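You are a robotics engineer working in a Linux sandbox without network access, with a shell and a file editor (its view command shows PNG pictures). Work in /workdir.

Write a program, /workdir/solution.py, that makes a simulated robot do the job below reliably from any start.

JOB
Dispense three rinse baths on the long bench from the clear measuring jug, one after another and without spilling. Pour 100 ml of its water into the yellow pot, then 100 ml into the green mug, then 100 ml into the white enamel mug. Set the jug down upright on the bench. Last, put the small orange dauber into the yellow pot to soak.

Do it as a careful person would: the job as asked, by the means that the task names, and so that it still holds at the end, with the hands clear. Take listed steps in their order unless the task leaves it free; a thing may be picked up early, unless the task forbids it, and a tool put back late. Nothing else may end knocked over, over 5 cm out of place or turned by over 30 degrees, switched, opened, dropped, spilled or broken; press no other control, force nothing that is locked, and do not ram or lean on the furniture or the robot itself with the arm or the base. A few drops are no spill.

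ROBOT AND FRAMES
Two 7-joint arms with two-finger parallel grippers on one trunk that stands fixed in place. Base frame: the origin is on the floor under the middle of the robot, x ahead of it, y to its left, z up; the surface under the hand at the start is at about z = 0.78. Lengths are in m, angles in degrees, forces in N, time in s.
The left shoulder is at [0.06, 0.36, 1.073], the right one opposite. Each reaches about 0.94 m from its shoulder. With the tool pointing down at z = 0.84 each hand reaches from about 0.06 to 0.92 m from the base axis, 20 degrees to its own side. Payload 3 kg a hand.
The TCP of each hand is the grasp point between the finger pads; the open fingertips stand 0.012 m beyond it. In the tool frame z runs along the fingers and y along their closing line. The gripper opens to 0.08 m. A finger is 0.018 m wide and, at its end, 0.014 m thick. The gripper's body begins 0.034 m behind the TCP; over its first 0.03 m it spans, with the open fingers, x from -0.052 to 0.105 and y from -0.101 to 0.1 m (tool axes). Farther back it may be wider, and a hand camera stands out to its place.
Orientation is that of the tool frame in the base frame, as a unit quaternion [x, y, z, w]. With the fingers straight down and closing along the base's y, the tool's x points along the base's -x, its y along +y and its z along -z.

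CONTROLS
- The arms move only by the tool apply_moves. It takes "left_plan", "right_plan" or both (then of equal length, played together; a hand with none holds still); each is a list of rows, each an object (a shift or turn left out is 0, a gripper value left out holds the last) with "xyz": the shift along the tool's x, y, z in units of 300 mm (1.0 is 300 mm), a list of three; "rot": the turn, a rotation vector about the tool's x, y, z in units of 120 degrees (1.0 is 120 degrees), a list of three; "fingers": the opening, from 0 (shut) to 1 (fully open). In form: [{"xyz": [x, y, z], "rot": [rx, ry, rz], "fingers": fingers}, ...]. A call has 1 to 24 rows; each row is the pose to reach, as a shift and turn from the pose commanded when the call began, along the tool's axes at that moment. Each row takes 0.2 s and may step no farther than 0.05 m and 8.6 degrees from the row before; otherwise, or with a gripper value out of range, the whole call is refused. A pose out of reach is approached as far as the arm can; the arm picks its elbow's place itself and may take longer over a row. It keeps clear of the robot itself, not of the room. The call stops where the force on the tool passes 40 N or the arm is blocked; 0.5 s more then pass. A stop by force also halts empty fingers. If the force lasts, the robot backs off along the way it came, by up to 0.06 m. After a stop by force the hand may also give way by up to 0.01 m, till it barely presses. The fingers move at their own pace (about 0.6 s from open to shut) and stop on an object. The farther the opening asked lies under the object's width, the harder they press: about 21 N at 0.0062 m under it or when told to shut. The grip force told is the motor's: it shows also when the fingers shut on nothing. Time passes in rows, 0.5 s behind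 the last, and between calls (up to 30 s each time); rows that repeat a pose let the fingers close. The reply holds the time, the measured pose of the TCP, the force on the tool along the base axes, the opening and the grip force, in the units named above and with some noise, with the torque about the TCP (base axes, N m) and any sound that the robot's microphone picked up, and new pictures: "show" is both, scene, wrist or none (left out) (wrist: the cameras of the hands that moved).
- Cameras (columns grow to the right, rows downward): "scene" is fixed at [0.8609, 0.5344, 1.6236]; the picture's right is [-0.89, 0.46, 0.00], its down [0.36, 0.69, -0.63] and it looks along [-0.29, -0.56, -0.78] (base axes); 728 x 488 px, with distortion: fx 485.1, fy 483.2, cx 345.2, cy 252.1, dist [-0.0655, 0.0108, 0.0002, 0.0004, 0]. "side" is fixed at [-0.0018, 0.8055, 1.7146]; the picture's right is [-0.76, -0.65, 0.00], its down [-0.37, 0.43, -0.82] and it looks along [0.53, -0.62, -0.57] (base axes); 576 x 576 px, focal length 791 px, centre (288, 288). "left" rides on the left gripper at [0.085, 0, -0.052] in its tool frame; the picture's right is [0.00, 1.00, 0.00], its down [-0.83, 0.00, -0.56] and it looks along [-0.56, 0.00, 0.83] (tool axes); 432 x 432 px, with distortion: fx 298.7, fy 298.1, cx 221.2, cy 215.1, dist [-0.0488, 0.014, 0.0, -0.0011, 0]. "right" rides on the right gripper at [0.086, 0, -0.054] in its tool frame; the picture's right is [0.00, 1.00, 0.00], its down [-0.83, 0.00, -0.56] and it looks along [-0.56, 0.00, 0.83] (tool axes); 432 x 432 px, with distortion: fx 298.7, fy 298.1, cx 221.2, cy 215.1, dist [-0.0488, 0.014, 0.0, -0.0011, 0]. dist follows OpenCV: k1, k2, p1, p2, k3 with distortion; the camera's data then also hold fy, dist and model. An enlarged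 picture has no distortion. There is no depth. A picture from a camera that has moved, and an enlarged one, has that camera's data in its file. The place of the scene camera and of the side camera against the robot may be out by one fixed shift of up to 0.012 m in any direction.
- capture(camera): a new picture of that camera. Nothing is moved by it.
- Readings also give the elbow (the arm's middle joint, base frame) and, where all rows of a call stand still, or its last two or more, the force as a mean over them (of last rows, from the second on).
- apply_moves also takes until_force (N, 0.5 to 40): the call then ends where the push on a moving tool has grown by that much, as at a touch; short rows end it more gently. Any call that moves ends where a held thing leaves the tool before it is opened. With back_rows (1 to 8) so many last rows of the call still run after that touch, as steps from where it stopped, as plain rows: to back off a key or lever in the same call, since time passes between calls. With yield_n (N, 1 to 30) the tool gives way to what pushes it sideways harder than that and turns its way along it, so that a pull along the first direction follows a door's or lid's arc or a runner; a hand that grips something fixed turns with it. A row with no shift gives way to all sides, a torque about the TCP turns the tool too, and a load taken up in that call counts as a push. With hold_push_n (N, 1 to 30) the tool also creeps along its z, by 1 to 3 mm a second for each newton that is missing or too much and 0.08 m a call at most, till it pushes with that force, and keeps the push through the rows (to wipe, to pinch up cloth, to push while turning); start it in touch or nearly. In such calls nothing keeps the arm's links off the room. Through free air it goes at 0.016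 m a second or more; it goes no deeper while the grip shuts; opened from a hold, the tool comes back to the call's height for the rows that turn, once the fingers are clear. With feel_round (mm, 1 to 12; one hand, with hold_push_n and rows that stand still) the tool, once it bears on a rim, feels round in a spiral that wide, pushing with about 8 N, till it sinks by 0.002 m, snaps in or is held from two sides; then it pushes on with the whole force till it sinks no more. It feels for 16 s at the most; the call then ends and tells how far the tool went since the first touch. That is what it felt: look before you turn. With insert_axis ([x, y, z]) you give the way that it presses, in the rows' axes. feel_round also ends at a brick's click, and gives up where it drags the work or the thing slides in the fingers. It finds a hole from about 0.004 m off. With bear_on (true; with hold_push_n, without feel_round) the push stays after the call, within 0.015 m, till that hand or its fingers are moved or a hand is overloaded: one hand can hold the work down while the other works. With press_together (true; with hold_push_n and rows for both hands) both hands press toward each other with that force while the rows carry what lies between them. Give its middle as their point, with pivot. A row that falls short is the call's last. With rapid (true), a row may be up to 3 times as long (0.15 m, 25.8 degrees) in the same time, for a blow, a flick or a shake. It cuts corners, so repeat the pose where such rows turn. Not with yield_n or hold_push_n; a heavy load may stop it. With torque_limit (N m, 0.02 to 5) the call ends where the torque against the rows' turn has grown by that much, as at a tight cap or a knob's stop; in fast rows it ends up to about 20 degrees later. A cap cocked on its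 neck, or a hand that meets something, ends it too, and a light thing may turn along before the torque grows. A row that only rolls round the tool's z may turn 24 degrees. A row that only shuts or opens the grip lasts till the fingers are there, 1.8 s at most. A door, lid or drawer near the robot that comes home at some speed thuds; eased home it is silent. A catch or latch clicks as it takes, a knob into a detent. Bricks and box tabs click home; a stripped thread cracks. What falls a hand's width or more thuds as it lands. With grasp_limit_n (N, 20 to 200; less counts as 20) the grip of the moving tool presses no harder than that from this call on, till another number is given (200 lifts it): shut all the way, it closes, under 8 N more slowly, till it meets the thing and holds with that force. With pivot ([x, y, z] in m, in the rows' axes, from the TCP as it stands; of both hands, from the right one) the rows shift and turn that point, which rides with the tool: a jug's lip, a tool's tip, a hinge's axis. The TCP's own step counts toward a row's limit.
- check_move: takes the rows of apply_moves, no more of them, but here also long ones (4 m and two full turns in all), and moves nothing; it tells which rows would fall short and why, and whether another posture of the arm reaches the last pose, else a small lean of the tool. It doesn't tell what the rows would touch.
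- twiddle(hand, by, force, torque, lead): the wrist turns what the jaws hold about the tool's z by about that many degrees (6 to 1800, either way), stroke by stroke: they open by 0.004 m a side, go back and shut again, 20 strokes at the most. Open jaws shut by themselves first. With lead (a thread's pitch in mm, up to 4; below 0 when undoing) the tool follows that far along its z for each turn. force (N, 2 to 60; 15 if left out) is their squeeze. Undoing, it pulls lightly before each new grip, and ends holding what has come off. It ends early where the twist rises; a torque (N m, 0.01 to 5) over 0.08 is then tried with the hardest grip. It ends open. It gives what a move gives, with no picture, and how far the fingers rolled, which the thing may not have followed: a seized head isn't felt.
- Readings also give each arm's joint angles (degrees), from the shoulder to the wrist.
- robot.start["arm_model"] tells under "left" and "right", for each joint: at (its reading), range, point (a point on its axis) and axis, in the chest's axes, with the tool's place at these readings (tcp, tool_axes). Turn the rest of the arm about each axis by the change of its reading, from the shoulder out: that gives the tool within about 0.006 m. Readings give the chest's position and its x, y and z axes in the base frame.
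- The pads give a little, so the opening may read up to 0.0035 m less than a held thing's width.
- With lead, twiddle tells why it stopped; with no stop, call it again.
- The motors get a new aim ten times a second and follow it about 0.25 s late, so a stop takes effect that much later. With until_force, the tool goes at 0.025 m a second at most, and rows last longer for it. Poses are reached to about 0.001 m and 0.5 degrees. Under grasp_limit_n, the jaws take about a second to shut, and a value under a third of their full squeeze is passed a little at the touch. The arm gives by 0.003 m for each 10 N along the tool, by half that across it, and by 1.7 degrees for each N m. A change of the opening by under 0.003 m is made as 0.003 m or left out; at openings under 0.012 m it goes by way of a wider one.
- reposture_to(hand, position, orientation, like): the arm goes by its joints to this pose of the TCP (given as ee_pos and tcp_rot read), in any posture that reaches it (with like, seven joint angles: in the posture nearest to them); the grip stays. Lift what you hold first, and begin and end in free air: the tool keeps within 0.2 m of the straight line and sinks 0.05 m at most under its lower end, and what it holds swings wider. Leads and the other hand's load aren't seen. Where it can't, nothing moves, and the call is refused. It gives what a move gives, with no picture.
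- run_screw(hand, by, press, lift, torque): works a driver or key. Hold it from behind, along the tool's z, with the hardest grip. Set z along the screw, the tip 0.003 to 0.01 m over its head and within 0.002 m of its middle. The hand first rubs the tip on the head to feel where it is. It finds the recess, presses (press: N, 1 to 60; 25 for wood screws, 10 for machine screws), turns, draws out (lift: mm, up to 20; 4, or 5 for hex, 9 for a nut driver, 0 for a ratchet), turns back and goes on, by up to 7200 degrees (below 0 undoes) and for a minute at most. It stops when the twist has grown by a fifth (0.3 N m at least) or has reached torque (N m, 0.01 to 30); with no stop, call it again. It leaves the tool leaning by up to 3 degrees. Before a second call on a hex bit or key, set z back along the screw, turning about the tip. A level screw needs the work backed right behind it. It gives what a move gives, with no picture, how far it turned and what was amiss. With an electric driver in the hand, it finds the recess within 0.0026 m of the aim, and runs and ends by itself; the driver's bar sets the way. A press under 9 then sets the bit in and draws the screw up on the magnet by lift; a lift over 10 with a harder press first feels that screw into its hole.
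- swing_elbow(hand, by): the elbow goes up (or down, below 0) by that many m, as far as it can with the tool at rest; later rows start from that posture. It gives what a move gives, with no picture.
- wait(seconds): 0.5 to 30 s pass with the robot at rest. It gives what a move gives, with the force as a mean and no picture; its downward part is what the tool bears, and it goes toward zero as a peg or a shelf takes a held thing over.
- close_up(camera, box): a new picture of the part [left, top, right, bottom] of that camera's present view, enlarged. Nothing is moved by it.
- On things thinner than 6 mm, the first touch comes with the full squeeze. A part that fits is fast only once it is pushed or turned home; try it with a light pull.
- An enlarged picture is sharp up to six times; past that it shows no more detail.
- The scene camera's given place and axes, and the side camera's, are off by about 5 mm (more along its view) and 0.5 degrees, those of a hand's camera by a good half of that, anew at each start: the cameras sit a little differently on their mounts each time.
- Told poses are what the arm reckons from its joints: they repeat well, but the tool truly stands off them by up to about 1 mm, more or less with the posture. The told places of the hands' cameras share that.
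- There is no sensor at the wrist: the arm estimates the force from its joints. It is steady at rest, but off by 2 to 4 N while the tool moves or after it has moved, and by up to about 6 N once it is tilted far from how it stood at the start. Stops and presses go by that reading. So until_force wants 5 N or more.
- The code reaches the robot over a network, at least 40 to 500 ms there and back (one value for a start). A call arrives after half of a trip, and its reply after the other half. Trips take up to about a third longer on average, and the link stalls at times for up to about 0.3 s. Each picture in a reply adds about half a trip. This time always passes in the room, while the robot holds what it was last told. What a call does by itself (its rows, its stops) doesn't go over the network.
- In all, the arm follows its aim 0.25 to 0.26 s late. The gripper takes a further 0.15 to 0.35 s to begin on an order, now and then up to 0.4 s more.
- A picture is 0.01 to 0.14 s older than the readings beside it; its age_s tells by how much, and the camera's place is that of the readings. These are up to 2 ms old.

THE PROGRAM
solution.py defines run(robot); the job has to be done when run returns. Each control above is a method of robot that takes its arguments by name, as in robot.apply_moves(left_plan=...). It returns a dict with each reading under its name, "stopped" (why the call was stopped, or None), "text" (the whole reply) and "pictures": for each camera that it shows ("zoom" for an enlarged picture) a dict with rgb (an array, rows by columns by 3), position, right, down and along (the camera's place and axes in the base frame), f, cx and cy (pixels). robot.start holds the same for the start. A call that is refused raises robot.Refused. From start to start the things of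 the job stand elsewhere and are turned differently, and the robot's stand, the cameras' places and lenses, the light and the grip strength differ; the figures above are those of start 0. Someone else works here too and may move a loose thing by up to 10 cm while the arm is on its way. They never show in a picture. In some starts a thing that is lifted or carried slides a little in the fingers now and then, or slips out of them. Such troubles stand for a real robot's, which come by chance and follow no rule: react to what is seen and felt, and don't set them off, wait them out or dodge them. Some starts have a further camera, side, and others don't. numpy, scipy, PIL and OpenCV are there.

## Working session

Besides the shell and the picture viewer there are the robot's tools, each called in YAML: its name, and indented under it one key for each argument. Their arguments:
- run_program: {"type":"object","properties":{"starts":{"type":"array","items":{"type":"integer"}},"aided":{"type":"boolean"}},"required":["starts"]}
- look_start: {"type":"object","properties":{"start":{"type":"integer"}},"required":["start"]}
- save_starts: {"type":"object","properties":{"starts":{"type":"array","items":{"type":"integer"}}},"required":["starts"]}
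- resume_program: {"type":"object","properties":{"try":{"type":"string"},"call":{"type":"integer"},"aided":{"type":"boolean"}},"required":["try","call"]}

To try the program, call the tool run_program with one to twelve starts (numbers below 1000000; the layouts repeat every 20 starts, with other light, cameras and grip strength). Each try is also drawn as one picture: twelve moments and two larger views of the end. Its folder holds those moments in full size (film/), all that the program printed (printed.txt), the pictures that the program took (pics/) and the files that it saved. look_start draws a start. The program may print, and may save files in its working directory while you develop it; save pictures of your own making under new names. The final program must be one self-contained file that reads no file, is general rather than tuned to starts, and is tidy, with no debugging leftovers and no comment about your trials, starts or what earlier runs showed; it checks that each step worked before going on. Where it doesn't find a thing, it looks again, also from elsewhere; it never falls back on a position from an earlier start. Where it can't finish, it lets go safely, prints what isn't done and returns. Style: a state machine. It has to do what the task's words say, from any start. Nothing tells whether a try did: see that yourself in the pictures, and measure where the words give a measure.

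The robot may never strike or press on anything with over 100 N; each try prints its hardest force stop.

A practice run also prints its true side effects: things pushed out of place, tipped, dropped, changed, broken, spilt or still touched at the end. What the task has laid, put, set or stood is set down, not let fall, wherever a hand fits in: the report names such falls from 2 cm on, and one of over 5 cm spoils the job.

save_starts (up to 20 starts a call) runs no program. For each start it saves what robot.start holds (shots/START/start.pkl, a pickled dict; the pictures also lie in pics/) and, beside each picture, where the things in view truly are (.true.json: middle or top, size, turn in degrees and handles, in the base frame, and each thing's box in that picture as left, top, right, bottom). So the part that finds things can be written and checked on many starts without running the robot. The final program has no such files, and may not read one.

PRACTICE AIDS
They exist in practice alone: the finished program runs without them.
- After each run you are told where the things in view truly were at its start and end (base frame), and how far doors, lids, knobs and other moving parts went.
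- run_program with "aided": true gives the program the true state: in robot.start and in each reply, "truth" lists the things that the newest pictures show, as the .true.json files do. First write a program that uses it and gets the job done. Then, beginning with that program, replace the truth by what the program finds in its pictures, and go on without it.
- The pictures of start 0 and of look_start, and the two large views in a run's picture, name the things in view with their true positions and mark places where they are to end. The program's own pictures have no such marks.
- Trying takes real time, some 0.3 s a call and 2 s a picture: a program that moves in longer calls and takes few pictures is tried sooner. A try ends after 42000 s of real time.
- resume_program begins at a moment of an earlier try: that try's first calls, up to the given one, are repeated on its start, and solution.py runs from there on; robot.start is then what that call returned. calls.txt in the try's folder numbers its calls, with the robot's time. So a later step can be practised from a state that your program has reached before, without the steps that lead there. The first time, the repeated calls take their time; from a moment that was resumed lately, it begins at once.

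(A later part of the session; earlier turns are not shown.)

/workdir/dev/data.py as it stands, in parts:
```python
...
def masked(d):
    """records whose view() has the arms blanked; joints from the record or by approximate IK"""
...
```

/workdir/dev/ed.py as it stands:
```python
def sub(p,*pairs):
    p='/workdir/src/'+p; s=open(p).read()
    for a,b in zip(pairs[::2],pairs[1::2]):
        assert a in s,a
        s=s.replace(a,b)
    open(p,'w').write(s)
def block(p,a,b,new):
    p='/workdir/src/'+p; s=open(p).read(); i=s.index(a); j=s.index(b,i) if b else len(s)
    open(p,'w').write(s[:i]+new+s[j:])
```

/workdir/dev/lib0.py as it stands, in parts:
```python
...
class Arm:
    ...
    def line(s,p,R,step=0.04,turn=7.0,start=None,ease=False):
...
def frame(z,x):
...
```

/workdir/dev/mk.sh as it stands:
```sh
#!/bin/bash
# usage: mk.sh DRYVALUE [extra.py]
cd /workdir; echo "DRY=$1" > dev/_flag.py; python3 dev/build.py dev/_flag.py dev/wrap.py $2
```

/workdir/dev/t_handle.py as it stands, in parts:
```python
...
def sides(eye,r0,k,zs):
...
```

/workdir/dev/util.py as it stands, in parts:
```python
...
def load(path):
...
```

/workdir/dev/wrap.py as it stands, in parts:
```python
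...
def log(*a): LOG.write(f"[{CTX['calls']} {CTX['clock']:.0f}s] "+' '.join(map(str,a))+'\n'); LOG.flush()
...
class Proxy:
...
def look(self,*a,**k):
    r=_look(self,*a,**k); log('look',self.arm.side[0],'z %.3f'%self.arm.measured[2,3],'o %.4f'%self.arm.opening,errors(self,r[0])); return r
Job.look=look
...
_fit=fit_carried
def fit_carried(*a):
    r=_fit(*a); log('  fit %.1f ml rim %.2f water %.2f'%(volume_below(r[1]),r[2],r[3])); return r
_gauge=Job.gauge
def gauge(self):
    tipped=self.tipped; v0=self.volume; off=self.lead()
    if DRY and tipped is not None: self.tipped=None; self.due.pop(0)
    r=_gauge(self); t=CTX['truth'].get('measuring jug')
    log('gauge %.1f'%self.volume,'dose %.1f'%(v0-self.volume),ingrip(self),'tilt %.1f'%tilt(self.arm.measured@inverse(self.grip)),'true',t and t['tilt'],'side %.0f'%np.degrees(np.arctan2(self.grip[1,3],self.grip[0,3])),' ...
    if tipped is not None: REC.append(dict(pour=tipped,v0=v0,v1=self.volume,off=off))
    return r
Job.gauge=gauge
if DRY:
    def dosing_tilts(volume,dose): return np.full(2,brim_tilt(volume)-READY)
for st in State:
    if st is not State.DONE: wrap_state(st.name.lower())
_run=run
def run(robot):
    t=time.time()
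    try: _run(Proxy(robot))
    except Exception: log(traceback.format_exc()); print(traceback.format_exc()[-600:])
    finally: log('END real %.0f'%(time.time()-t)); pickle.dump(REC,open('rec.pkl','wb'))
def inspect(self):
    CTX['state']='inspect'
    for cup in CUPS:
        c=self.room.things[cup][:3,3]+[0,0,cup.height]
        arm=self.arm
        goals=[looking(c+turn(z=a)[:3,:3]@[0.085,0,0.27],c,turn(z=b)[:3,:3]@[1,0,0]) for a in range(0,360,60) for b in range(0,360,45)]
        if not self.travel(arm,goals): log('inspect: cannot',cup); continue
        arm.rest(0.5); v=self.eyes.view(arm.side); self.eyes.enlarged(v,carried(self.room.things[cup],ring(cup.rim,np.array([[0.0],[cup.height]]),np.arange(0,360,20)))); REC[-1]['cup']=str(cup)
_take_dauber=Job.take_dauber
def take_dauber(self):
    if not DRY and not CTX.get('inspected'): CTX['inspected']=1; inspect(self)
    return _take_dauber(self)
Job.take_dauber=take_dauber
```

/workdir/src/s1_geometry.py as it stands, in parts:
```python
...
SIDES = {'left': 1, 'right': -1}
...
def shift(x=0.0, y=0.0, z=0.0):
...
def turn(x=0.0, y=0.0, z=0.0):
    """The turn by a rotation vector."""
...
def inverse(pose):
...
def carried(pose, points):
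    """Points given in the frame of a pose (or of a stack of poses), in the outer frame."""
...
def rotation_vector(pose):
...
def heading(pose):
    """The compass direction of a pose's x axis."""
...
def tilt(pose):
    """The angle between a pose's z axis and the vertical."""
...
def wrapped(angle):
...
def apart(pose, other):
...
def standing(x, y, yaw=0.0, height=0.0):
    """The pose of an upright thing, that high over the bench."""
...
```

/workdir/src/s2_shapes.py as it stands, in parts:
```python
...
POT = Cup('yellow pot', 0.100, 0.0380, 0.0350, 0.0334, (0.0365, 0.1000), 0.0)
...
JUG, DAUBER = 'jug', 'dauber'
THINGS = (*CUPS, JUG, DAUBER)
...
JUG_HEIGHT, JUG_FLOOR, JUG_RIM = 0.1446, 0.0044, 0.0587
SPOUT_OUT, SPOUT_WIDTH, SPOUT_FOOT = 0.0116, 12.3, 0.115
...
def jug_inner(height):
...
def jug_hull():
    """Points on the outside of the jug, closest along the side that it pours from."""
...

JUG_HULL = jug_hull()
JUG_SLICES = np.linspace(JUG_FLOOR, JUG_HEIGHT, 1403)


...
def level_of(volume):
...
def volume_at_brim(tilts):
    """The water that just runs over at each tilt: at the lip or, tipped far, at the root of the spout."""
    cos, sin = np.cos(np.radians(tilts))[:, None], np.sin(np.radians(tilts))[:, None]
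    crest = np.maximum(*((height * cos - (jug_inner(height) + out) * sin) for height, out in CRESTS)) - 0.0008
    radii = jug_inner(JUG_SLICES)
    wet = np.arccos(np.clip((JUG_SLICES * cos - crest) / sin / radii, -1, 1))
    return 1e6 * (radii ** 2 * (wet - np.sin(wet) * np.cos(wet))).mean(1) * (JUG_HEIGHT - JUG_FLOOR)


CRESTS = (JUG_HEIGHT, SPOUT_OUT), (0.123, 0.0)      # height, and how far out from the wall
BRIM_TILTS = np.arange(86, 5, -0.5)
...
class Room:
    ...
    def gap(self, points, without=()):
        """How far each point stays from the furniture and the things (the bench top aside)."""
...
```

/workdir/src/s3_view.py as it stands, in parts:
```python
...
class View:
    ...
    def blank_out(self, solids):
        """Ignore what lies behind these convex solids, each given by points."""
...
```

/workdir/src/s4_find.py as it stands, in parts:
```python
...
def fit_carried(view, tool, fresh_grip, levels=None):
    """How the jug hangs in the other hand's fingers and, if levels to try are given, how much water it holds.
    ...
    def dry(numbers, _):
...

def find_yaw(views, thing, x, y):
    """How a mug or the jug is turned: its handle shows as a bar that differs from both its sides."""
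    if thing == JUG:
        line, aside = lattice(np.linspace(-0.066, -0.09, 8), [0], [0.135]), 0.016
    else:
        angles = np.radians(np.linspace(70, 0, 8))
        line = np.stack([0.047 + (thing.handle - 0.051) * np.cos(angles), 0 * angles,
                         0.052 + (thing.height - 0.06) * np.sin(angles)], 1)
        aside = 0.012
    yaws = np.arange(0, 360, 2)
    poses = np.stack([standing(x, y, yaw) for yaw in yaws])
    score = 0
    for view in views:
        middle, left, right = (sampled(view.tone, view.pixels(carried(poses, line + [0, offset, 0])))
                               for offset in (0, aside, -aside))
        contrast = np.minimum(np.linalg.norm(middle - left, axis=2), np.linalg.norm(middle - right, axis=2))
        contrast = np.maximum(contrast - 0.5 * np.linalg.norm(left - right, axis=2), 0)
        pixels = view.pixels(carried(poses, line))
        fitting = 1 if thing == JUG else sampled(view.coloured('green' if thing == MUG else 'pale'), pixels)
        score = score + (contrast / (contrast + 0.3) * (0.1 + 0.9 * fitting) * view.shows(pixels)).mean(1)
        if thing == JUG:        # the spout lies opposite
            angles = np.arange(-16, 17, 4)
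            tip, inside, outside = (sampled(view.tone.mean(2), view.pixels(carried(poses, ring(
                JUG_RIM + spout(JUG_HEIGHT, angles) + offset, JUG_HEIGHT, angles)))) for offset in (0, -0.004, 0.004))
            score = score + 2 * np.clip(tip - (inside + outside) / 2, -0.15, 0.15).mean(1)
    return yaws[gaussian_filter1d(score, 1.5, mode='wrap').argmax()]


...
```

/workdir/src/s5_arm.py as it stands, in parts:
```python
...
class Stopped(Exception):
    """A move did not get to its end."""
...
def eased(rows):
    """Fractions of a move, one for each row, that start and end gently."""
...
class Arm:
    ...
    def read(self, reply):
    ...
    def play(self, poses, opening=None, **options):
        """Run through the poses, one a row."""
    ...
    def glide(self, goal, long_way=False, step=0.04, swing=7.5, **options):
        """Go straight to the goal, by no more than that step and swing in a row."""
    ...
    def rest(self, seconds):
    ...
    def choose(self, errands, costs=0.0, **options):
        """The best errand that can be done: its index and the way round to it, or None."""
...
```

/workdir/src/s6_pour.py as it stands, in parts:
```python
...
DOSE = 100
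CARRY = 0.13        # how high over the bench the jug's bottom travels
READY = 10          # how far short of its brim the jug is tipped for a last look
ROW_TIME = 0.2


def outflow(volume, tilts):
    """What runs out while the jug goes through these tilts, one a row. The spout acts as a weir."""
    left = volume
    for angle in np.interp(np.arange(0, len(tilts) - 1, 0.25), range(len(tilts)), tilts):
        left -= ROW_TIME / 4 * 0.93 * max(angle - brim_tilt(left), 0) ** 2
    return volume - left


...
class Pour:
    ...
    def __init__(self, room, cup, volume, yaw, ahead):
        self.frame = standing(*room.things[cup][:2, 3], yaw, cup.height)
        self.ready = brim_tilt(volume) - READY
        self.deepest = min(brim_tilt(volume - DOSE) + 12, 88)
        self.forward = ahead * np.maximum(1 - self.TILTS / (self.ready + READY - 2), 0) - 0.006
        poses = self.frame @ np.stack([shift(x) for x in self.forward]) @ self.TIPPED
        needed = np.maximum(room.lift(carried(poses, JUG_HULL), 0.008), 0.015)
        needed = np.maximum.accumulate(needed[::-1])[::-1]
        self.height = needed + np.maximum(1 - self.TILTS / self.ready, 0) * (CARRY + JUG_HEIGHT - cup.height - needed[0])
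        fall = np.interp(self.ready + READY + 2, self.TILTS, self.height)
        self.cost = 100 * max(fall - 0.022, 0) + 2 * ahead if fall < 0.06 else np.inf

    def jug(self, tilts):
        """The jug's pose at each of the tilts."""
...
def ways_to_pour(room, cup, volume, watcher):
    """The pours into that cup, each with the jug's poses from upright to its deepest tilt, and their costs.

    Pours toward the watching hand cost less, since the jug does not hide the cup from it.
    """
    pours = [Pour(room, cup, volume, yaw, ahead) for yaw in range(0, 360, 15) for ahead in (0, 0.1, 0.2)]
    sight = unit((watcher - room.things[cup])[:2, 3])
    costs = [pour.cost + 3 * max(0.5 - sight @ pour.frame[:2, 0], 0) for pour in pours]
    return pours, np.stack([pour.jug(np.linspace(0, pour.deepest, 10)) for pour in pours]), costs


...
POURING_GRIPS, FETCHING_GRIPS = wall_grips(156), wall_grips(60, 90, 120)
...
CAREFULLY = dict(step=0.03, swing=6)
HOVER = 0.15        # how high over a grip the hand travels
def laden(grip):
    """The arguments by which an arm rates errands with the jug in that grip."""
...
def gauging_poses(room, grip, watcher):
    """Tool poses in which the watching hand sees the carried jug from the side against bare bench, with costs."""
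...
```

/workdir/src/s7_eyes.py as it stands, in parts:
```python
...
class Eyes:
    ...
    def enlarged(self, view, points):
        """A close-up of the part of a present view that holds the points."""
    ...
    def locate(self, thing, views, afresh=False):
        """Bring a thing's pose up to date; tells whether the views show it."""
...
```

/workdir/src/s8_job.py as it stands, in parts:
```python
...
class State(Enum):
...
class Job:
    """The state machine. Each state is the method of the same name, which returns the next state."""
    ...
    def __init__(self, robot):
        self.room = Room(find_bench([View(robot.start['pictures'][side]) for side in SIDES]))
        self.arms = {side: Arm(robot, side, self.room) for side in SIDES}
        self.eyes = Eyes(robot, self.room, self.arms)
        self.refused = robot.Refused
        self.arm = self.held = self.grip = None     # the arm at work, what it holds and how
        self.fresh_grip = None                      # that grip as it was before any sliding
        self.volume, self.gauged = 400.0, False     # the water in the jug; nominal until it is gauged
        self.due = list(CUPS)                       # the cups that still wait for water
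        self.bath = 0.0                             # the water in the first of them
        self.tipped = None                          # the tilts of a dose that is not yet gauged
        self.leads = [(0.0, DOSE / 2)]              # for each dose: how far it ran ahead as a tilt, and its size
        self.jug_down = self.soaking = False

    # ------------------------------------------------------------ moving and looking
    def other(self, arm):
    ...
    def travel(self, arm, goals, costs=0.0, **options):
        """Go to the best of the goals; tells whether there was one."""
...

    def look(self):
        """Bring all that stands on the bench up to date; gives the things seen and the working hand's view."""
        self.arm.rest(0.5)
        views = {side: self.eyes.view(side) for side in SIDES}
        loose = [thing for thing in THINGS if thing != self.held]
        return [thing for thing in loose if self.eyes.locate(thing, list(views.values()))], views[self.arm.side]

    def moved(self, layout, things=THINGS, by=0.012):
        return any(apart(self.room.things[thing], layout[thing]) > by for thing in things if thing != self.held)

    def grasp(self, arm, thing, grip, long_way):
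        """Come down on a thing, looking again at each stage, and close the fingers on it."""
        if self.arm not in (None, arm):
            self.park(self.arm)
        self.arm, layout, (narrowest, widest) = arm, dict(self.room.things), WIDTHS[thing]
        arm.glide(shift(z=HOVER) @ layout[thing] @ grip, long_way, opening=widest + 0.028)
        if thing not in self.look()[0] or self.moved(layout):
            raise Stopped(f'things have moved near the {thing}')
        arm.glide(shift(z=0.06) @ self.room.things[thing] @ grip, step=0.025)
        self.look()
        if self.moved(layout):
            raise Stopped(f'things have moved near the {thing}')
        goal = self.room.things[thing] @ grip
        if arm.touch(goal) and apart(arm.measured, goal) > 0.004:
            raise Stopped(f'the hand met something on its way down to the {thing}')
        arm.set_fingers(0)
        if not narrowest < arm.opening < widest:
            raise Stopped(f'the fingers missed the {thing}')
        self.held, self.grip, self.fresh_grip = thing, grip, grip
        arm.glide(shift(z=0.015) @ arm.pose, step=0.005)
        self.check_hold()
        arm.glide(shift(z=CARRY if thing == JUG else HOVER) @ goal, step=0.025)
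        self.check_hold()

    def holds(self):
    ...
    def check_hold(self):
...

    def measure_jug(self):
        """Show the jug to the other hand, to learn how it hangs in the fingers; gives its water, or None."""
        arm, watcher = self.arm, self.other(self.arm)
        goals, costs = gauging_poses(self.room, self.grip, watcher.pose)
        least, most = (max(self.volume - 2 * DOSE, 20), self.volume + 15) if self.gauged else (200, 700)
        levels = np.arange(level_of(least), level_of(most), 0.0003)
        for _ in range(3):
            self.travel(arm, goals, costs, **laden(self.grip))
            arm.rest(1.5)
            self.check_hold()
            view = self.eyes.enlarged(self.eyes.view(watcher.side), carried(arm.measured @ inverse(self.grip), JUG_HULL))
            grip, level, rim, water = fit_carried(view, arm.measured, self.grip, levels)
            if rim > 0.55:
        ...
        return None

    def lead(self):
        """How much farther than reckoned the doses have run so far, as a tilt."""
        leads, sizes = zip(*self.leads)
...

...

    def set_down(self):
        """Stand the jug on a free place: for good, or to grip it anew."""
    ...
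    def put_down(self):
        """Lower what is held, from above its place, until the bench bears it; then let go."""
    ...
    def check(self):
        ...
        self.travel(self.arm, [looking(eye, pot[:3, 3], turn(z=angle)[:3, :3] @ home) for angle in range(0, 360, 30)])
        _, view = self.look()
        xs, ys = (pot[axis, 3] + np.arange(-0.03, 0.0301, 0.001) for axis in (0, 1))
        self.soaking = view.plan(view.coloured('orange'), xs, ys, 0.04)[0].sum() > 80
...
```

```bash
cd /workdir/dev; cat > e9.py <<'EOF'
from ed import *
sub('s4_find.py','''def find_yaw(views, thing, x, y):
    """How a mug or the jug is turned: its handle shows as a bar that differs from both its sides."""''',
'''def find_yaw(views, thing, x, y, known):
    """How a mug or the jug is turned: its handle shows as a bar that differs from both its sides."""''',
'''    score = 0
    for view in views:
        middle, left, right =''','''    score = 0 if known is None else 0.2 * np.exp(-0.5 * (wrapped(yaws - heading(known)) / 15) ** 2)
    for view in views:
        middle, left, right =''')
sub('s7_eyes.py','find_yaw(views, thing, x, y)','find_yaw(views, thing, x, y, known)')
sub('s2_shapes.py','JUG_HULL = jug_hull()\n','JUG_HULL = jug_hull()\nJUG_BELLY = JUG_HULL[(JUG_HULL[:, 2] < 0.08) & (JUG_HULL[:, 0] > -0.07)]\n')
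sub('s6_pour.py','''        self.frame = standing(*room.things[cup][:2, 3], yaw, cup.height)
''','''        self.yaw, self.frame = yaw, standing(*room.things[cup][:2, 3], yaw, cup.height)
''')
block('s8_job.py','    def look(self):','    def moved(','''    def look(self):
        """Bring all that stands on the bench up to date; gives the things seen and the working hand's view."""
        self.arm.rest(0.5)
        views = {side: self.eyes.view(side) for side in SIDES}
        if self.held == JUG:
            for view in views.values():
                view.blank_out([carried(self.arm.measured @ inverse(self.grip), JUG_BELLY)])
        loose = [thing for thing in THINGS if thing != self.held]
        return [thing for thing in loose if self.eyes.locate(thing, list(views.values()))], views[self.arm.side]

''')
sub('s8_job.py','''        arm.glide(shift(z=0.015) @ arm.pose, step=0.005)
        self.check_hold()
        arm.glide(shift(z=CARRY if thing == JUG else HOVER) @ goal, step=0.025)
        self.check_hold()
''','''        arm.glide(shift(z=CARRY if thing == JUG else HOVER) @ goal, step=0.012)
        self.check_hold()
        if thing == JUG and not self.follow_slide():
            self.put_down()
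            raise Stopped('the jug slid in the fingers')
''')
block('s8_job.py','    def measure_jug(self):','    def lead(','''    def watch_jug(self, levels=None):
        """The grip on the upright jug and its water, as far as the other hand's close-up shows them."""
        self.check_hold()
        view = self.eyes.view(self.other(self.arm).side)
        view = self.eyes.enlarged(view, carried(self.arm.measured @ inverse(self.grip), JUG_HULL))
        return fit_carried(view, self.arm.measured, self.fresh_grip, levels)

    def firm(self):
        """Whether the jug still hangs in the fingers much as it was taken."""
        slid, spun = (self.grip - self.fresh_grip)[2, 3], rotation_vector(inverse(self.fresh_grip) @ self.grip)
        return slid < 0.011 and np.linalg.norm(spun) < 9

    def follow_slide(self):
        """Look how far the jug has slid down in the fingers; tells whether it is still firm."""
        grip, _ = self.watch_jug()
        if grip is not None:
            self.grip = shift(z=(grip - self.grip)[2, 3]) @ self.grip
        return self.firm()

    def measure_jug(self):
        """Show the jug to the other hand, to learn how it hangs in the fingers; gives its water, or None."""
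        arm = self.arm
        goals, costs = gauging_poses(self.room, self.grip, self.other(arm).pose)
        least, most = (max(self.volume - 2 * DOSE, 20), self.volume + 15) if self.gauged else (200, 700)
        for _ in range(3):
            self.travel(arm, goals, costs, **laden(self.grip))
            arm.rest(1.5)
            grip, volume = self.watch_jug(np.arange(level_of(least), level_of(most), 0.0003))
            self.grip = self.grip if grip is None else grip
            if volume is not None:
                return volume
            costs = costs + 10 * (apart(goals, arm.pose) < 0.07)
        return None

''')
block('s8_job.py','    def gauge(self):','    def set_down(','''    def gauge(self):
        """Book the last dose by the water that is left. A jug that has slid far is set down and gripped anew."""
        volume = self.measure_jug()
        if self.tipped is not None:
            reckoned = outflow(self.volume, self.tipped + self.lead())
            dose = reckoned if volume is None else max(self.volume - volume, 0.1)
            lead = brentq(lambda extra: outflow(self.volume, self.tipped + extra) - dose, -30, 30)
            self.leads.append((lead, DOSE - self.bath))
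            self.volume, self.bath, self.tipped = self.volume - dose, self.bath + dose, None
            if self.bath > DOSE - 7:
                print(f'{self.due.pop(0)}: {self.bath:.0f} ml')
                self.bath = 0.0
        elif volume is not None:
            self.volume, self.gauged = volume, True
        elif not self.gauged:
            raise Stopped('the water in the jug does not show')
        suitable = any(grip is self.fresh_grip for grip in POURING_GRIPS)
        return State.POUR if self.due and self.firm() and suitable else State.SET_DOWN

    def pour(self):
        """Carry the jug to the next cup, make sure of that cup's place, and tip out what it still lacks."""
        arm, cup, layout = self.arm, self.due[0], dict(self.room.things)
        pours, jugs, costs = ways_to_pour(self.room, cup, self.volume, self.other(arm).pose)
        costs += [5 * sum(abs(wrapped(pour.yaw - yaw)) < 40 for yaw in self.blind) for pour in pours]
        choice = arm.choose(jugs @ self.grip, costs, **laden(self.grip))
        if not choice:
            return State.SET_DOWN
        pour = pours[choice[0]]
        arm.glide(pour.jug([0])[0] @ self.grip, choice[1], **CAREFULLY)
        self.look()
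        if self.moved(layout, by=0.008):
            return State.POUR
        if not self.follow_slide():
            return State.SET_DOWN
        grip = self.grip
        try:
            arm.play(pour.jug(pour.ready * eased(16)) @ grip)
            seen, _ = self.look()
            self.check_hold()
            if cup not in seen:
                self.blind.append(pour.yaw)
                raise Stopped(f'the {cup} does not show under the spout')
            if self.moved(layout, [cup]):
                return State.POUR
            grip = grip @ inverse(arm.measured) @ arm.pose      # the arm gives under the load
            self.tipped, self.blind = dosing_tilts(self.volume, DOSE - self.bath) - self.lead(), []
            arm.play(pour.jug(pour.ready + (self.tipped[0] - pour.ready) * eased(6)) @ grip)
            arm.play(pour.jug(self.tipped) @ grip)
        finally:
            arm.play(pour.jug(tilt(arm.pose @ inverse(grip)) * (1 - eased(18))) @ grip)
        return State.GAUGE

''')
sub('s8_job.py','''        self.jug_down = self.soaking = False
''','''        self.blind = []                             # the ways of pouring at which the next cup did not show
        self.jug_down = self.soaking = False
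''')
sub('s6_pour.py',"    costs = [pour.cost + 3 * max(0.5 - sight @ pour.frame[:2, 0], 0) for pour in pours]","    costs = np.array([pour.cost + 3 * max(0.5 - sight @ pour.frame[:2, 0], 0) for pour in pours])")
EOF
python3 e9.py
python3 - <<'EOF'
s=open('wrap.py').read()
a=s.index("def fit_carried(*a):"); b=s.index("_gauge=Job.gauge")
s=s[:a]+'''def fit_carried(*a):
    r=_fit(*a); t=CTX['truth'].get('measuring jug'); tr='' if not t else 'true slide %.0f'%(-1000*(inverse(a[1]@inverse(a[2]))@[*t['centre'],1])[2]+72.5)
    log('  fit',r[1] and '%.1f ml'%r[1],r[0] is not None and 'slide %.0f'%(1000*(r[0]-a[2])[2,3]),tr); return r
'''+s[b:]
open('wrap.py','w').write(s)
EOF
cat > t_g.py <<'EOF'
from data import *
from s4_find import *
import time
np.set_printoptions(suppress=True,linewidth=200,precision=2)
def true_slide(r):
    t=r['truth']['measuring jug']; return 72.5-1000*(inverse(r['tool']@inverse(r['fresh']))@[*t['centre'],1])[2]
def levels(r,first): 
    a,b=(200,700) if first else (max(r['volume']-200,20),r['volume']+15); return np.arange(level_of(a),level_of(b),0.0003)
if __name__=='__main__':
  out={}
  for d in sorted(glob.glob('../runs/019_start*'))[int(sys.argv[1])::2]:
    P,pours=masked(d); line=[]; dry=[]; first=True; out[d]=[]
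    for r in P[:110]:
        if r['held']!=JUG or tilt(r['tool']@inverse(r['grip']))>10 or r['cam']==r['side']: continue
        if r['state']=='gauge' and r['call']=='close_up':
            t=time.time(); g,v=fit_carried(r['view'](False),r['tool'],r['fresh'],levels(r,first)); first=False; dt=time.time()-t
            line.append('%s(%s/%.0f)'%(v and round(v),g is not None and round(1000*(g-r['fresh'])[2,3]),true_slide(r))); out[d].append((r['n'],r['volume'],v,g))
        elif r['state']=='pour':
            g,v=fit_carried(r['view'](False),r['tool'],r['fresh']); dry.append('%s/%.0f'%(g is not None and round(1000*(g-r['fresh'])[2,3]),true_slide(r)))
    print(d[-7:],'%.1fs'%dt,*line,'| dry',*dry)
  pickle.dump(out,open(f'g_{sys.argv[1]}.pkl','wb'))
EOF
export OMP_NUM_THREADS=1; time (python3 t_g.py 0 > /tmp/a & python3 t_g.py 1 > /tmp/b; wait; cat /tmp/a /tmp/b)
```

```text
_start1 0.2s 378(34/36) 377(34/36) None(False/49) None(False/50) None(False/50) | dry
start17 0.3s 383(16/17) 384(-3/0) 304(3/6) 292(8/10) 289(8/10) 187(9/10) 86(9/11) | dry False/4 False/7 False/8 9/10 10/10
start42 0.3s 394(1/-1) 306(1/-0) 295(1/0) 192(1/-1) 90(1/-1) | dry 1/-1 1/-1 3/-1 1/-0
start49 0.3s 425(-1/0) 338(0/0) 329(0/0) 232(0/0) 128(-1/0) | dry 1/1 3/1 2/1 1/-0
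start50 0.3s 450(2/2) None(3/1) 345(6/6) 348(7/6) 248(6/6) 248(8/8) 154(12/12) 153(13/12) | dry 6/4 9/6 10/7
start58 0.3s 409(11/9) 335(11/9) 337(11/10) 314(15/14) 315(2/0) 227(5/4) 205(9/9) 100(11/11) 100(10/10) | dry 13/9 13/10 3/1 7/4 12/9
start15 0.3s 429(3/5) 360(13/15) 360(0/0) 327(0/0) 222(-1/0) 222(-3/-3) 223(-1/-1) 222(-3/-3) 222(-3/-3) 223(-3/-3) 112(-3/-3) | dry 13/12 1/0 2/0 4/3 0/-2 1/-0 -1/-3 -1/-3 0/-3
_start3 0.3s 445(1/0) 363(8/8) 356(8/9) 353(8/10) 353(1/1) 352(9/9) 348(9/9) 255(10/10) 156(11/11) | dry 5/4 10/9 10/9 2/1 10/9 11/9 11/10
start44 0.3s 400(1/1) 395(0/2) 307(1/1) 305(1/2) 303(1/1) 302(1/1) 202(1/2) 200(1/1) 101(1/2) 98(1/2) | dry 2/1 2/1 1/1 3/2
_start5 0.3s 421(1/1) 333(0/1) 329(7/7) 322(7/7) 227(11/10) 123(12/11) | dry 1/1 8/6 7/6 6/7 11/10
start52 0.3s 453(-2/-1) 367(-2/-1) 362(-2/-1) 355(-2/-1) 257(-2/-1) 152(-2/-1) | dry 0/-1 0/-2 -1/-1 False/-1 0/-1
_start6 0.3s 362(21/23) 367(4/2) 274(4/2) 266(4/3) 164(4/3) 63(4/2) | dry 4/2 4/2 5/2 5/3
real	0m34.347s
user	1m1.048s
sys	0m0.315s
```

```bash
cd /workdir/dev; cat > t_weir3.py <<'EOF'
from data import *
from scipy.optimize import least_squares
np.set_printoptions(suppress=True,linewidth=220,precision=2)
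G={**pickle.load(open('g_0.pkl','rb')),**pickle.load(open('g_1.pkl','rb'))}
D=[]
for d,gs in sorted(G.items()):
    R=pickle.load(open(d+'/rec.pkl','rb')); vol={n:v for n,_,v,_ in gs}; seq=[]
    for r in R:
        if 'n' in r:
            if vol.get(r['n']): seq.append(vol[r['n']])
            if r['state']=='pour' and r['call']=='capture': before=list(seq); seq=list(seq); mark=len(seq); rr=r
        elif len(seq)>mark and before:
            D.append((int(d.split('start')[-1]),before[-1],seq[-1],r['pour'],rr['truth']['measuring jug']['tilt']-tilt(rr['tool']@inverse(rr['grip']))))
D=[x for x in D if not(x[0]==15 and x[1]<230)]
Z=np.linspace(JUG_FLOOR,JUG_HEIGHT,281); RR=jug_inner(Z); T=np.arange(89,5,-0.5); C,S=np.cos(np.radians(T))[:,None],np.sin(np.radians(T))[:,None]
def table(q):
    crest=np.maximum(JUG_HEIGHT*C-(jug_inner(JUG_HEIGHT)+q['out']/1e3)*S,q['root']/1e3*C-jug_inner(q['root']/1e3)*S)+q['h0']/1e3
    wet=np.arccos(np.clip((Z*C-crest)/S/RR,-1,1)); return 1e6*(RR**2*(wet-np.sin(wet)*np.cos(wet))).mean(1)*(JUG_HEIGHT-JUG_FLOOR)
def flow(V,q,v,tilts):
    left=v
    for a in np.interp(np.arange(0,len(tilts)-1,0.25),range(len(tilts)),tilts): left-=0.05*q['k']*25*(max(a-np.interp(left,V,T),0)/5)**q['p']
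    return v-left
if __name__=='__main__':
  base=dict(h0=-0.8,k=0.93,p=2.0,out=11.6,root=123.)
  from scipy.optimize import brentq
  V=table(base)
  for s,v0,v1,t,dt in D: print(s,'%.0f dose %.0f model %.0f lead %.2f dtilt %.1f'%(v0,v0-v1,flow(V,base,v0,t),brentq(lambda e:flow(V,base,v0,t+e)-max(v0-v1,0.3),-20,20),dt))
  for free in (['h0'],['h0','k'],['h0','k','out'],['h0','k','out','root'],['h0','k','out','root','p']):
    def res(x):
        q={**base,**dict(zip(free,x))}; V=table(q); return np.array([flow(V,q,v0,t)-(v0-v1) for s,v0,v1,t,_ in D])
    r=least_squares(res,[base[f] for f in free],diff_step=1e-3,loss='soft_l1',f_scale=3); print(dict(zip(free,r.x.round(2).tolist())),'rms %.1f'%r.fun.std(),r.fun.round(0).astype(int))
EOF
python3 t_weir3.py
```

```text
15 429 dose 69 model 99 lead -1.70 dtilt -0.3
15 360 dose 33 model 47 lead -0.98 dtilt 0.3
15 327 dose 104 model 114 lead -0.69 dtilt 0.1
17 384 dose 81 model 100 lead -1.10 dtilt -0.6
17 304 dose 11 model 29 lead -1.59 dtilt -0.0
17 292 dose 4 model 17 lead -1.48 dtilt -0.6
17 289 dose 102 model 111 lead -0.73 dtilt -0.9
17 187 dose 101 model 109 lead -0.78 dtilt -0.4
3 445 dose 82 model 100 lead -0.96 dtilt -0.1
3 363 dose 7 model 23 lead -1.64 dtilt -0.6
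3 356 dose 3 model 19 lead -1.87 dtilt -0.6
3 353 dose 0 model 17 lead -2.39 dtilt 0.3
3 352 dose 4 model 15 lead -1.28 dtilt -0.9
3 348 dose 94 model 114 lead -1.27 dtilt -1.0
3 255 dose 98 model 112 lead -1.13 dtilt -0.5
42 394 dose 88 model 100 lead -0.69 dtilt -0.0
42 306 dose 11 model 17 lead -0.67 dtilt 0.3
42 295 dose 104 model 106 lead -0.21 dtilt 0.2
42 192 dose 101 model 103 lead -0.17 dtilt -0.4
44 395 dose 90 model 99 lead -0.53 dtilt -0.0
44 305 dose 3 model 14 lead -1.30 dtilt -0.1
44 302 dose 102 model 105 lead -0.25 dtilt -0.3
44 200 dose 102 model 104 lead -0.19 dtilt -0.3
49 425 dose 86 model 99 lead -0.71 dtilt 0.1
49 338 dose 10 model 21 lead -1.09 dtilt -0.3
49 329 dose 97 model 107 lead -0.68 dtilt 0.1
49 232 dose 104 model 106 lead -0.21 dtilt 0.0
5 421 dose 88 model 100 lead -0.66 dtilt 0.2
5 333 dose 4 model 18 lead -1.55 dtilt 0.2
5 329 dose 7 model 13 lead -0.69 dtilt 0.2
5 322 dose 95 model 107 lead -0.83 dtilt -0.7
5 227 dose 104 model 107 lead -0.31 dtilt -0.4
50 450 dose 102 model 104 lead -0.10 dtilt 0.2
50 348 dose 100 model 102 lead -0.15 dtilt 0.0
50 248 dose 95 model 101 lead -0.51 dtilt 0.1
52 453 dose 86 model 99 lead -0.67 dtilt 0.2
52 367 dose 6 model 19 lead -1.41 dtilt -0.4
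52 362 dose 7 model 14 lead -0.72 dtilt -0.6
52 355 dose 98 model 108 lead -0.60 dtilt -0.6
52 257 dose 105 model 105 lead -0.05 dtilt 0.7
58 409 dose 71 model 99 lead -1.57 dtilt -1.3
58 337 dose 24 model 42 lead -1.38 dtilt -0.5
58 315 dose 88 model 116 lead -1.99 dtilt -0.6
58 227 dose 22 model 26 lead -0.42 dtilt -0.5
58 205 dose 106 model 115 lead -0.80 dtilt -0.1
6 367 dose 94 model 106 lead -0.69 dtilt 0.5
6 274 dose 8 model 18 lead -1.12 dtilt -0.4
6 266 dose 102 model 107 lead -0.34 dtilt 0.2
6 164 dose 101 model 105 lead -0.36 dtilt 0.2
{'h0': 0.37} rms 7.1 [ 18   5  -2   8  10   6  -2  -1   6   9   9  10   5   8   3   1   0  -9  -8  -2   4  -8  -8   1   4  -2  -8   0   7   0   0  -7 -10  -9  -5   0   6   1  -2 -11  16   9  16  -4  -1   1   2  -7  -5]
{'h0': 0.95, 'k': 1.09} rms 7.1 [ 20   4  -2   9   8   4  -2  -2   7   7   7   8   3   9   3   2  -2  -9  -9  -1   3  -8  -9   2   2  -2  -9   2   5  -1   0  -8  -9  -9  -5   2   5  -1  -1 -11  17   8  16  -7  -2   2   0  -7  -6]
{'h0': 0.63, 'k': 1.24, 'out': 10.09} rms 5.8 [ 16  -1   2   5   3   1   4   4   3   3   3   5   0   9  10  -2  -5  -3  -2  -5   0  -3  -2  -2  -2   1  -2  -3   1  -4   4  -1 -13 -11   2  -2   1  -4  -3  -4  13   3  21  -3   5  -2  -2   0   0]
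{'h0': 0.5, 'k': 1.25, 'out': 9.94, 'root': 123.51} rms 5.8 [ 16  -1   2   5   3   1   4   4   3   3   4   5   0   9   9  -2  -5  -3  -2  -5   0  -3  -2  -1  -2   1  -2  -2   1  -4   4  -1 -12 -11   1  -2   1  -4  -3  -4  13   3  21  -4   5  -2  -2  -1   0]
{'h0': 0.45, 'k': 1.23, 'out': 9.96, 'root': 123.52, 'p': 2.03} rms 5.8 [ 16  -1   2   5   3   1   4   4   3   3   4   5   0   9   9  -2  -5  -3  -2  -5   0  -3  -2  -1  -2   1  -2  -2   1  -4   4  -1 -12 -11   1  -2   1  -4  -3  -4  13   3  21  -4   5  -2  -2  -1   0]
```

```bash
cd /workdir/dev; cat > t_weir4.py <<'EOF'
from t_weir3 import *
from scipy.optimize import brentq
base=dict(h0=-0.8,k=0.93,p=2.0,out=11.6,root=123.); free=['h0','k','out','root']
w=np.array([0.3 if s in(15,58,3,17) else 1 for s,*_ in D])
def res(x):
    q={**base,**dict(zip(free,x))}; V=table(q); return np.array([flow(V,q,v0,t)-(v0-v1) for s,v0,v1,t,_ in D])
r=least_squares(lambda x:res(x)*w,[0.3,1.2,10,123],diff_step=1e-3,loss='soft_l1',f_scale=3); q={**base,**dict(zip(free,r.x))}; print(q); V=table(q); last=None
for (s,v0,v1,t,dt),e in zip(D,res(r.x)):
    if s!=last: print('\n',s,end=': ')
    last=s; print('%.0f(%+.0f,%+.1f)'%(v0-v1,-e,brentq(lambda e:flow(V,q,v0,t+e)-max(v0-v1,0.3),-20,20)),end=' ')
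EOF
python3 t_weir4.py
```

```text
{'h0': np.float64(0.11398030241474769), 'k': np.float64(1.2177015737925982), 'p': 2.0, 'out': np.float64(9.876584874435057), 'root': np.float64(124.11528587746594)}

 15: 69(-18,-1.0) 33(-1,-0.1) 104(-3,-0.2) 
 17: 81(-7,-0.4) 11(-5,-0.5) 4(-2,-0.3) 102(-5,-0.4) 101(-6,-0.5) 
 3: 82(-6,-0.3) 7(-5,-0.5) 3(-5,-0.7) 0(-6,-1.1) 4(-1,-0.1) 94(-11,-0.6) 98(-10,-0.8) 
 42: 88(-0,-0.0) 11(+4,+0.4) 104(+2,+0.2) 101(+1,+0.1) 
 44: 90(+2,+0.1) 3(-1,-0.1) 102(+2,+0.2) 102(+1,+0.1) 
 49: 86(-1,-0.1) 10(+0,+0.0) 97(-3,-0.2) 104(+1,+0.1) 
 5: 88(-0,-0.0) 4(-3,-0.4) 7(+3,+0.4) 95(-5,-0.3) 104(-0,-0.0) 
 50: 102(+10,+0.5) 100(+8,+0.5) 95(-2,-0.2) 
 52: 86(-1,-0.0) 6(-2,-0.3) 7(+3,+0.4) 98(+1,+0.0) 105(+3,+0.3) 
 58: 71(-16,-0.9) 24(-5,-0.4) 88(-22,-1.5) 22(+3,+0.3) 106(-6,-0.5) 
 6: 94(-0,-0.0) 8(+0,+0.0) 102(-0,-0.0) 101(-1,-0.1) 
```

```bash
cd /workdir/dev; cat > e9.py <<'EOF'
from ed import *
sub('s2_shapes.py',"for height, out in CRESTS)) - 0.0008","for height, out in CRESTS))",
"CRESTS = (JUG_HEIGHT, SPOUT_OUT), (0.123, 0.0)      # height","CRESTS = (JUG_HEIGHT, 0.0099), (0.124, 0.0)      # height")
sub('s6_pour.py',"ROW_TIME / 4 * 0.93 *","ROW_TIME / 4 * WEIR *","ROW_TIME = 0.2\n","ROW_TIME = 0.2\nWEIR = 1.22         # the flow in ml a second when the jug is tipped one degree past its brim\n")
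sub('s8_job.py',"self.leads = [(0.0, DOSE / 2)]              # for each dose: how far it ran ahead as a tilt, and its size",
"self.leads = [(0.15, DOSE)]                 # for each dose: how far it ran ahead as a tilt, and its size",
'''        """How much farther than reckoned the doses have run so far, as a tilt."""''',
'''        """How far the next dose may run ahead, as a tilt; at first on the safe side, since a short one can be topped up."""''',
'''gives the things seen and the working hand's view."""
        self.arm.rest(0.5)
        views = {side: self.eyes.view(side) for side in SIDES}
        if self.held == JUG:
            for view in views.values():
                view.blank_out([carried(self.arm.measured @ inverse(self.grip), JUG_BELLY)])
        loose = [thing for thing in THINGS if thing != self.held]
        return [thing for thing in loose if self.eyes.locate(thing, list(views.values()))], views[self.arm.side]
''','''gives the things seen."""
        self.arm.rest(0.5)
        views = [self.eyes.view(side) for side in SIDES]
        if self.held == JUG:
            for view in views:
                view.blank_out([carried(self.arm.measured @ inverse(self.grip), JUG_BELLY)])
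        return [thing for thing in THINGS if thing != self.held and self.eyes.locate(thing, views)]
''',"self.look()[0]","self.look()","seen, _ = self.look()","seen = self.look()",
"        _, view = self.look()\n","        self.look()\n        view, pot = self.eyes.view(self.arm.side), self.room.things[POT]\n",
'''        arm, cup, layout = self.arm, self.due[0], dict(self.room.things)
''','''        if self.blind:
            self.look()
        arm, cup, layout = self.arm, self.due[0], dict(self.room.things)
''')
EOF
python3 e9.py; sed -i 's/errors(self,r\[0\])/errors(self,r)/' wrap.py
cat > x_shake.py <<'EOF'
# dev test: displace the belief of the target once per state, as if someone had moved it
RNG=np.random.default_rng(1); SHAKEN=set()
def shake(job,th,key):
    if key in SHAKEN: return
    SHAKEN.add(key); P=job.room.things[th]
    for _ in range(200):
        Q=P@turn(z=(a:=RNG.uniform(0,360)))@shift(RNG.uniform(0.03,0.1))@turn(z=-a)
        r=0.1 if th==JUG else 0.03 if th==DAUBER else 0.05
        if job.room.gap(Q[None,:3,3]+[0,0,0.01],(th,))[0]>r and Q[0,3]>job.room.edge+0.06: job.room.things[th]=Q; log('SHAKE',th,np.round((Q-P)[:2,3],3)); return
def shaken(name,what):
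    f=getattr(Job,name)
    def g(self): shake(self,what(self),(name,what(self))); return f(self)
    setattr(Job,name,g)
shaken('take_jug',lambda j:JUG); shaken('pour',lambda j:j.due[0]); shaken('take_dauber',lambda j:DAUBER); shaken('soak',lambda j:POT)
EOF
cd ..; bash dev/mk.sh 1 dev/x_shake.py
```

```text
1647 lines
```

run_program:
  starts: [1,15,6,8]
  aided: true

```text
start 1: the program ran to its end; ended at 469 s after 289 calls; force stops 0; side effects: none; picture: runs/020_start1/film.png
truly, at the start (base frame, m): measuring jug middle [0.738, 0.084, 0.852], turned -1.0 degrees; yellow pot middle [0.484, -0.199, 0.83], turned -54.0 degrees; mug middle [0.667, -0.092, 0.827], turned 124.0 degrees; enamel mug middle [0.554, 0.148, 0.82], turned -51.0 degrees; long bench top top [0.56, -0.05, 0.78], turned 180.0 degrees; mask dauber middle [0.472, -0.102, 0.807], turned 120.0 degrees; power board middle [0.64, -0.58, 0.813], turned -87.0 degrees
truly, at the end (base frame, m): measuring jug middle [0.665, 0.053, 0.852], turned -149.0 degrees; yellow pot middle [0.403, -0.179, 0.83], turned -54.0 degrees; mug middle [0.667, -0.092, 0.827], turned 124.0 degrees; enamel mug middle [0.554, 0.148, 0.82], turned -51.0 degrees; long bench top top [0.56, -0.05, 0.78], turned 180.0 degrees; mask dauber middle [0.415, -0.166, 0.811], turned 117.0 degrees
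FETCH_JUG: things have moved near the jug
TAKE_DAUBER: things have moved near the dauber
TAKE_DAUBER: things have moved near the dauber

start 15: the program ran to its end; ended at 432 s after 255 calls; force stops 0; side effects: none; picture: runs/020_start15/film.png
truly, at the start (base frame, m): measuring jug middle [0.823, 0.1, 0.852], turned -179.0 degrees; yellow pot middle [0.529, -0.218, 0.83], turned -105.0 degrees; mug middle [0.561, -0.006, 0.827], turned 129.0 degrees; enamel mug middle [0.507, 0.206, 0.82], turned 34.0 degrees; long bench top top [0.66, 0.05, 0.78], turned 180.0 degrees; mask dauber middle [0.819, -0.093, 0.807], turned 5.0 degrees
truly, at the end (base frame, m): measuring jug middle [0.723, 0.077, 0.852], turned -89.0 degrees; yellow pot middle [0.53, -0.217, 0.83], turned -105.0 degrees; mug middle [0.561, -0.008, 0.827], turned 129.0 degrees; enamel mug middle [0.507, 0.206, 0.82], turned 34.0 degrees; long bench top top [0.66, 0.05, 0.78], turned 180.0 degrees; mask dauber middle [0.524, -0.209, 0.811], turned -109.0 degrees
TAKE_JUG: things have moved near the jug
TAKE_DAUBER: things have moved near the dauber

start 6: the program ran to its end; ended at 433 s after 224 calls; force stops 0; side effects: none; picture: runs/020_start6/film.png
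truly, at the start (base frame, m): measuring jug middle [0.75, 0.101, 0.852], turned 151.0 degrees; yellow pot middle [0.623, -0.196, 0.83], turned 120.0 degrees; mug middle [0.499, -0.037, 0.827], turned 87.0 degrees; enamel mug middle [0.539, 0.184, 0.82], turned 35.0 degrees; long bench top top [0.66, 0.0, 0.78], turned 180.0 degrees; mask dauber middle [0.633, -0.039, 0.807], turned -9.0 degrees; power board middle [0.74, -0.53, 0.813], turned -87.0 degrees
truly, at the end (base frame, m): measuring jug middle [0.756, 0.121, 0.852], turned -180.0 degrees; yellow pot middle [0.621, -0.195, 0.83], turned 123.0 degrees; mug middle [0.499, -0.037, 0.827], turned 87.0 degrees; enamel mug middle [0.539, 0.184, 0.82], turned 35.0 degrees; long bench top top [0.66, 0.0, 0.78], turned 180.0 degrees; mask dauber middle [0.608, -0.184, 0.811], turned -13.0 degrees
TAKE_JUG: things have moved near the jug
TAKE_DAUBER: things have moved near the dauber

start 8: the program ran to its end; ended at 458 s after 253 calls; force stops 0; side effects: none; picture: runs/020_start8/film.png
truly, at the start (base frame, m): measuring jug middle [0.817, 0.266, 0.852], turned 68.0 degrees; yellow pot middle [0.656, -0.202, 0.83], turned -12.0 degrees; mug middle [0.833, 0.066, 0.827], turned -56.0 degrees; enamel mug middle [0.567, 0.212, 0.82], turned 147.0 degrees; long bench top top [0.66, 0.05, 0.78], turned 180.0 degrees; mask dauber middle [0.703, -0.053, 0.807], turned 158.0 degrees
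truly, at the end (base frame, m): measuring jug middle [0.57, 0.06, 0.852], turned 1.0 degrees; yellow pot middle [0.656, -0.203, 0.83], turned -12.0 degrees; mug middle [0.833, 0.066, 0.827], turned -56.0 degrees; enamel mug middle [0.567, 0.212, 0.82], turned 147.0 degrees; long bench top top [0.66, 0.05, 0.78], turned 180.0 degrees; mask dauber middle [0.655, -0.22, 0.811], turned 130.0 degrees
FETCH_JUG: things have moved near the jug
TAKE_DAUBER: things have moved near the dauber
```

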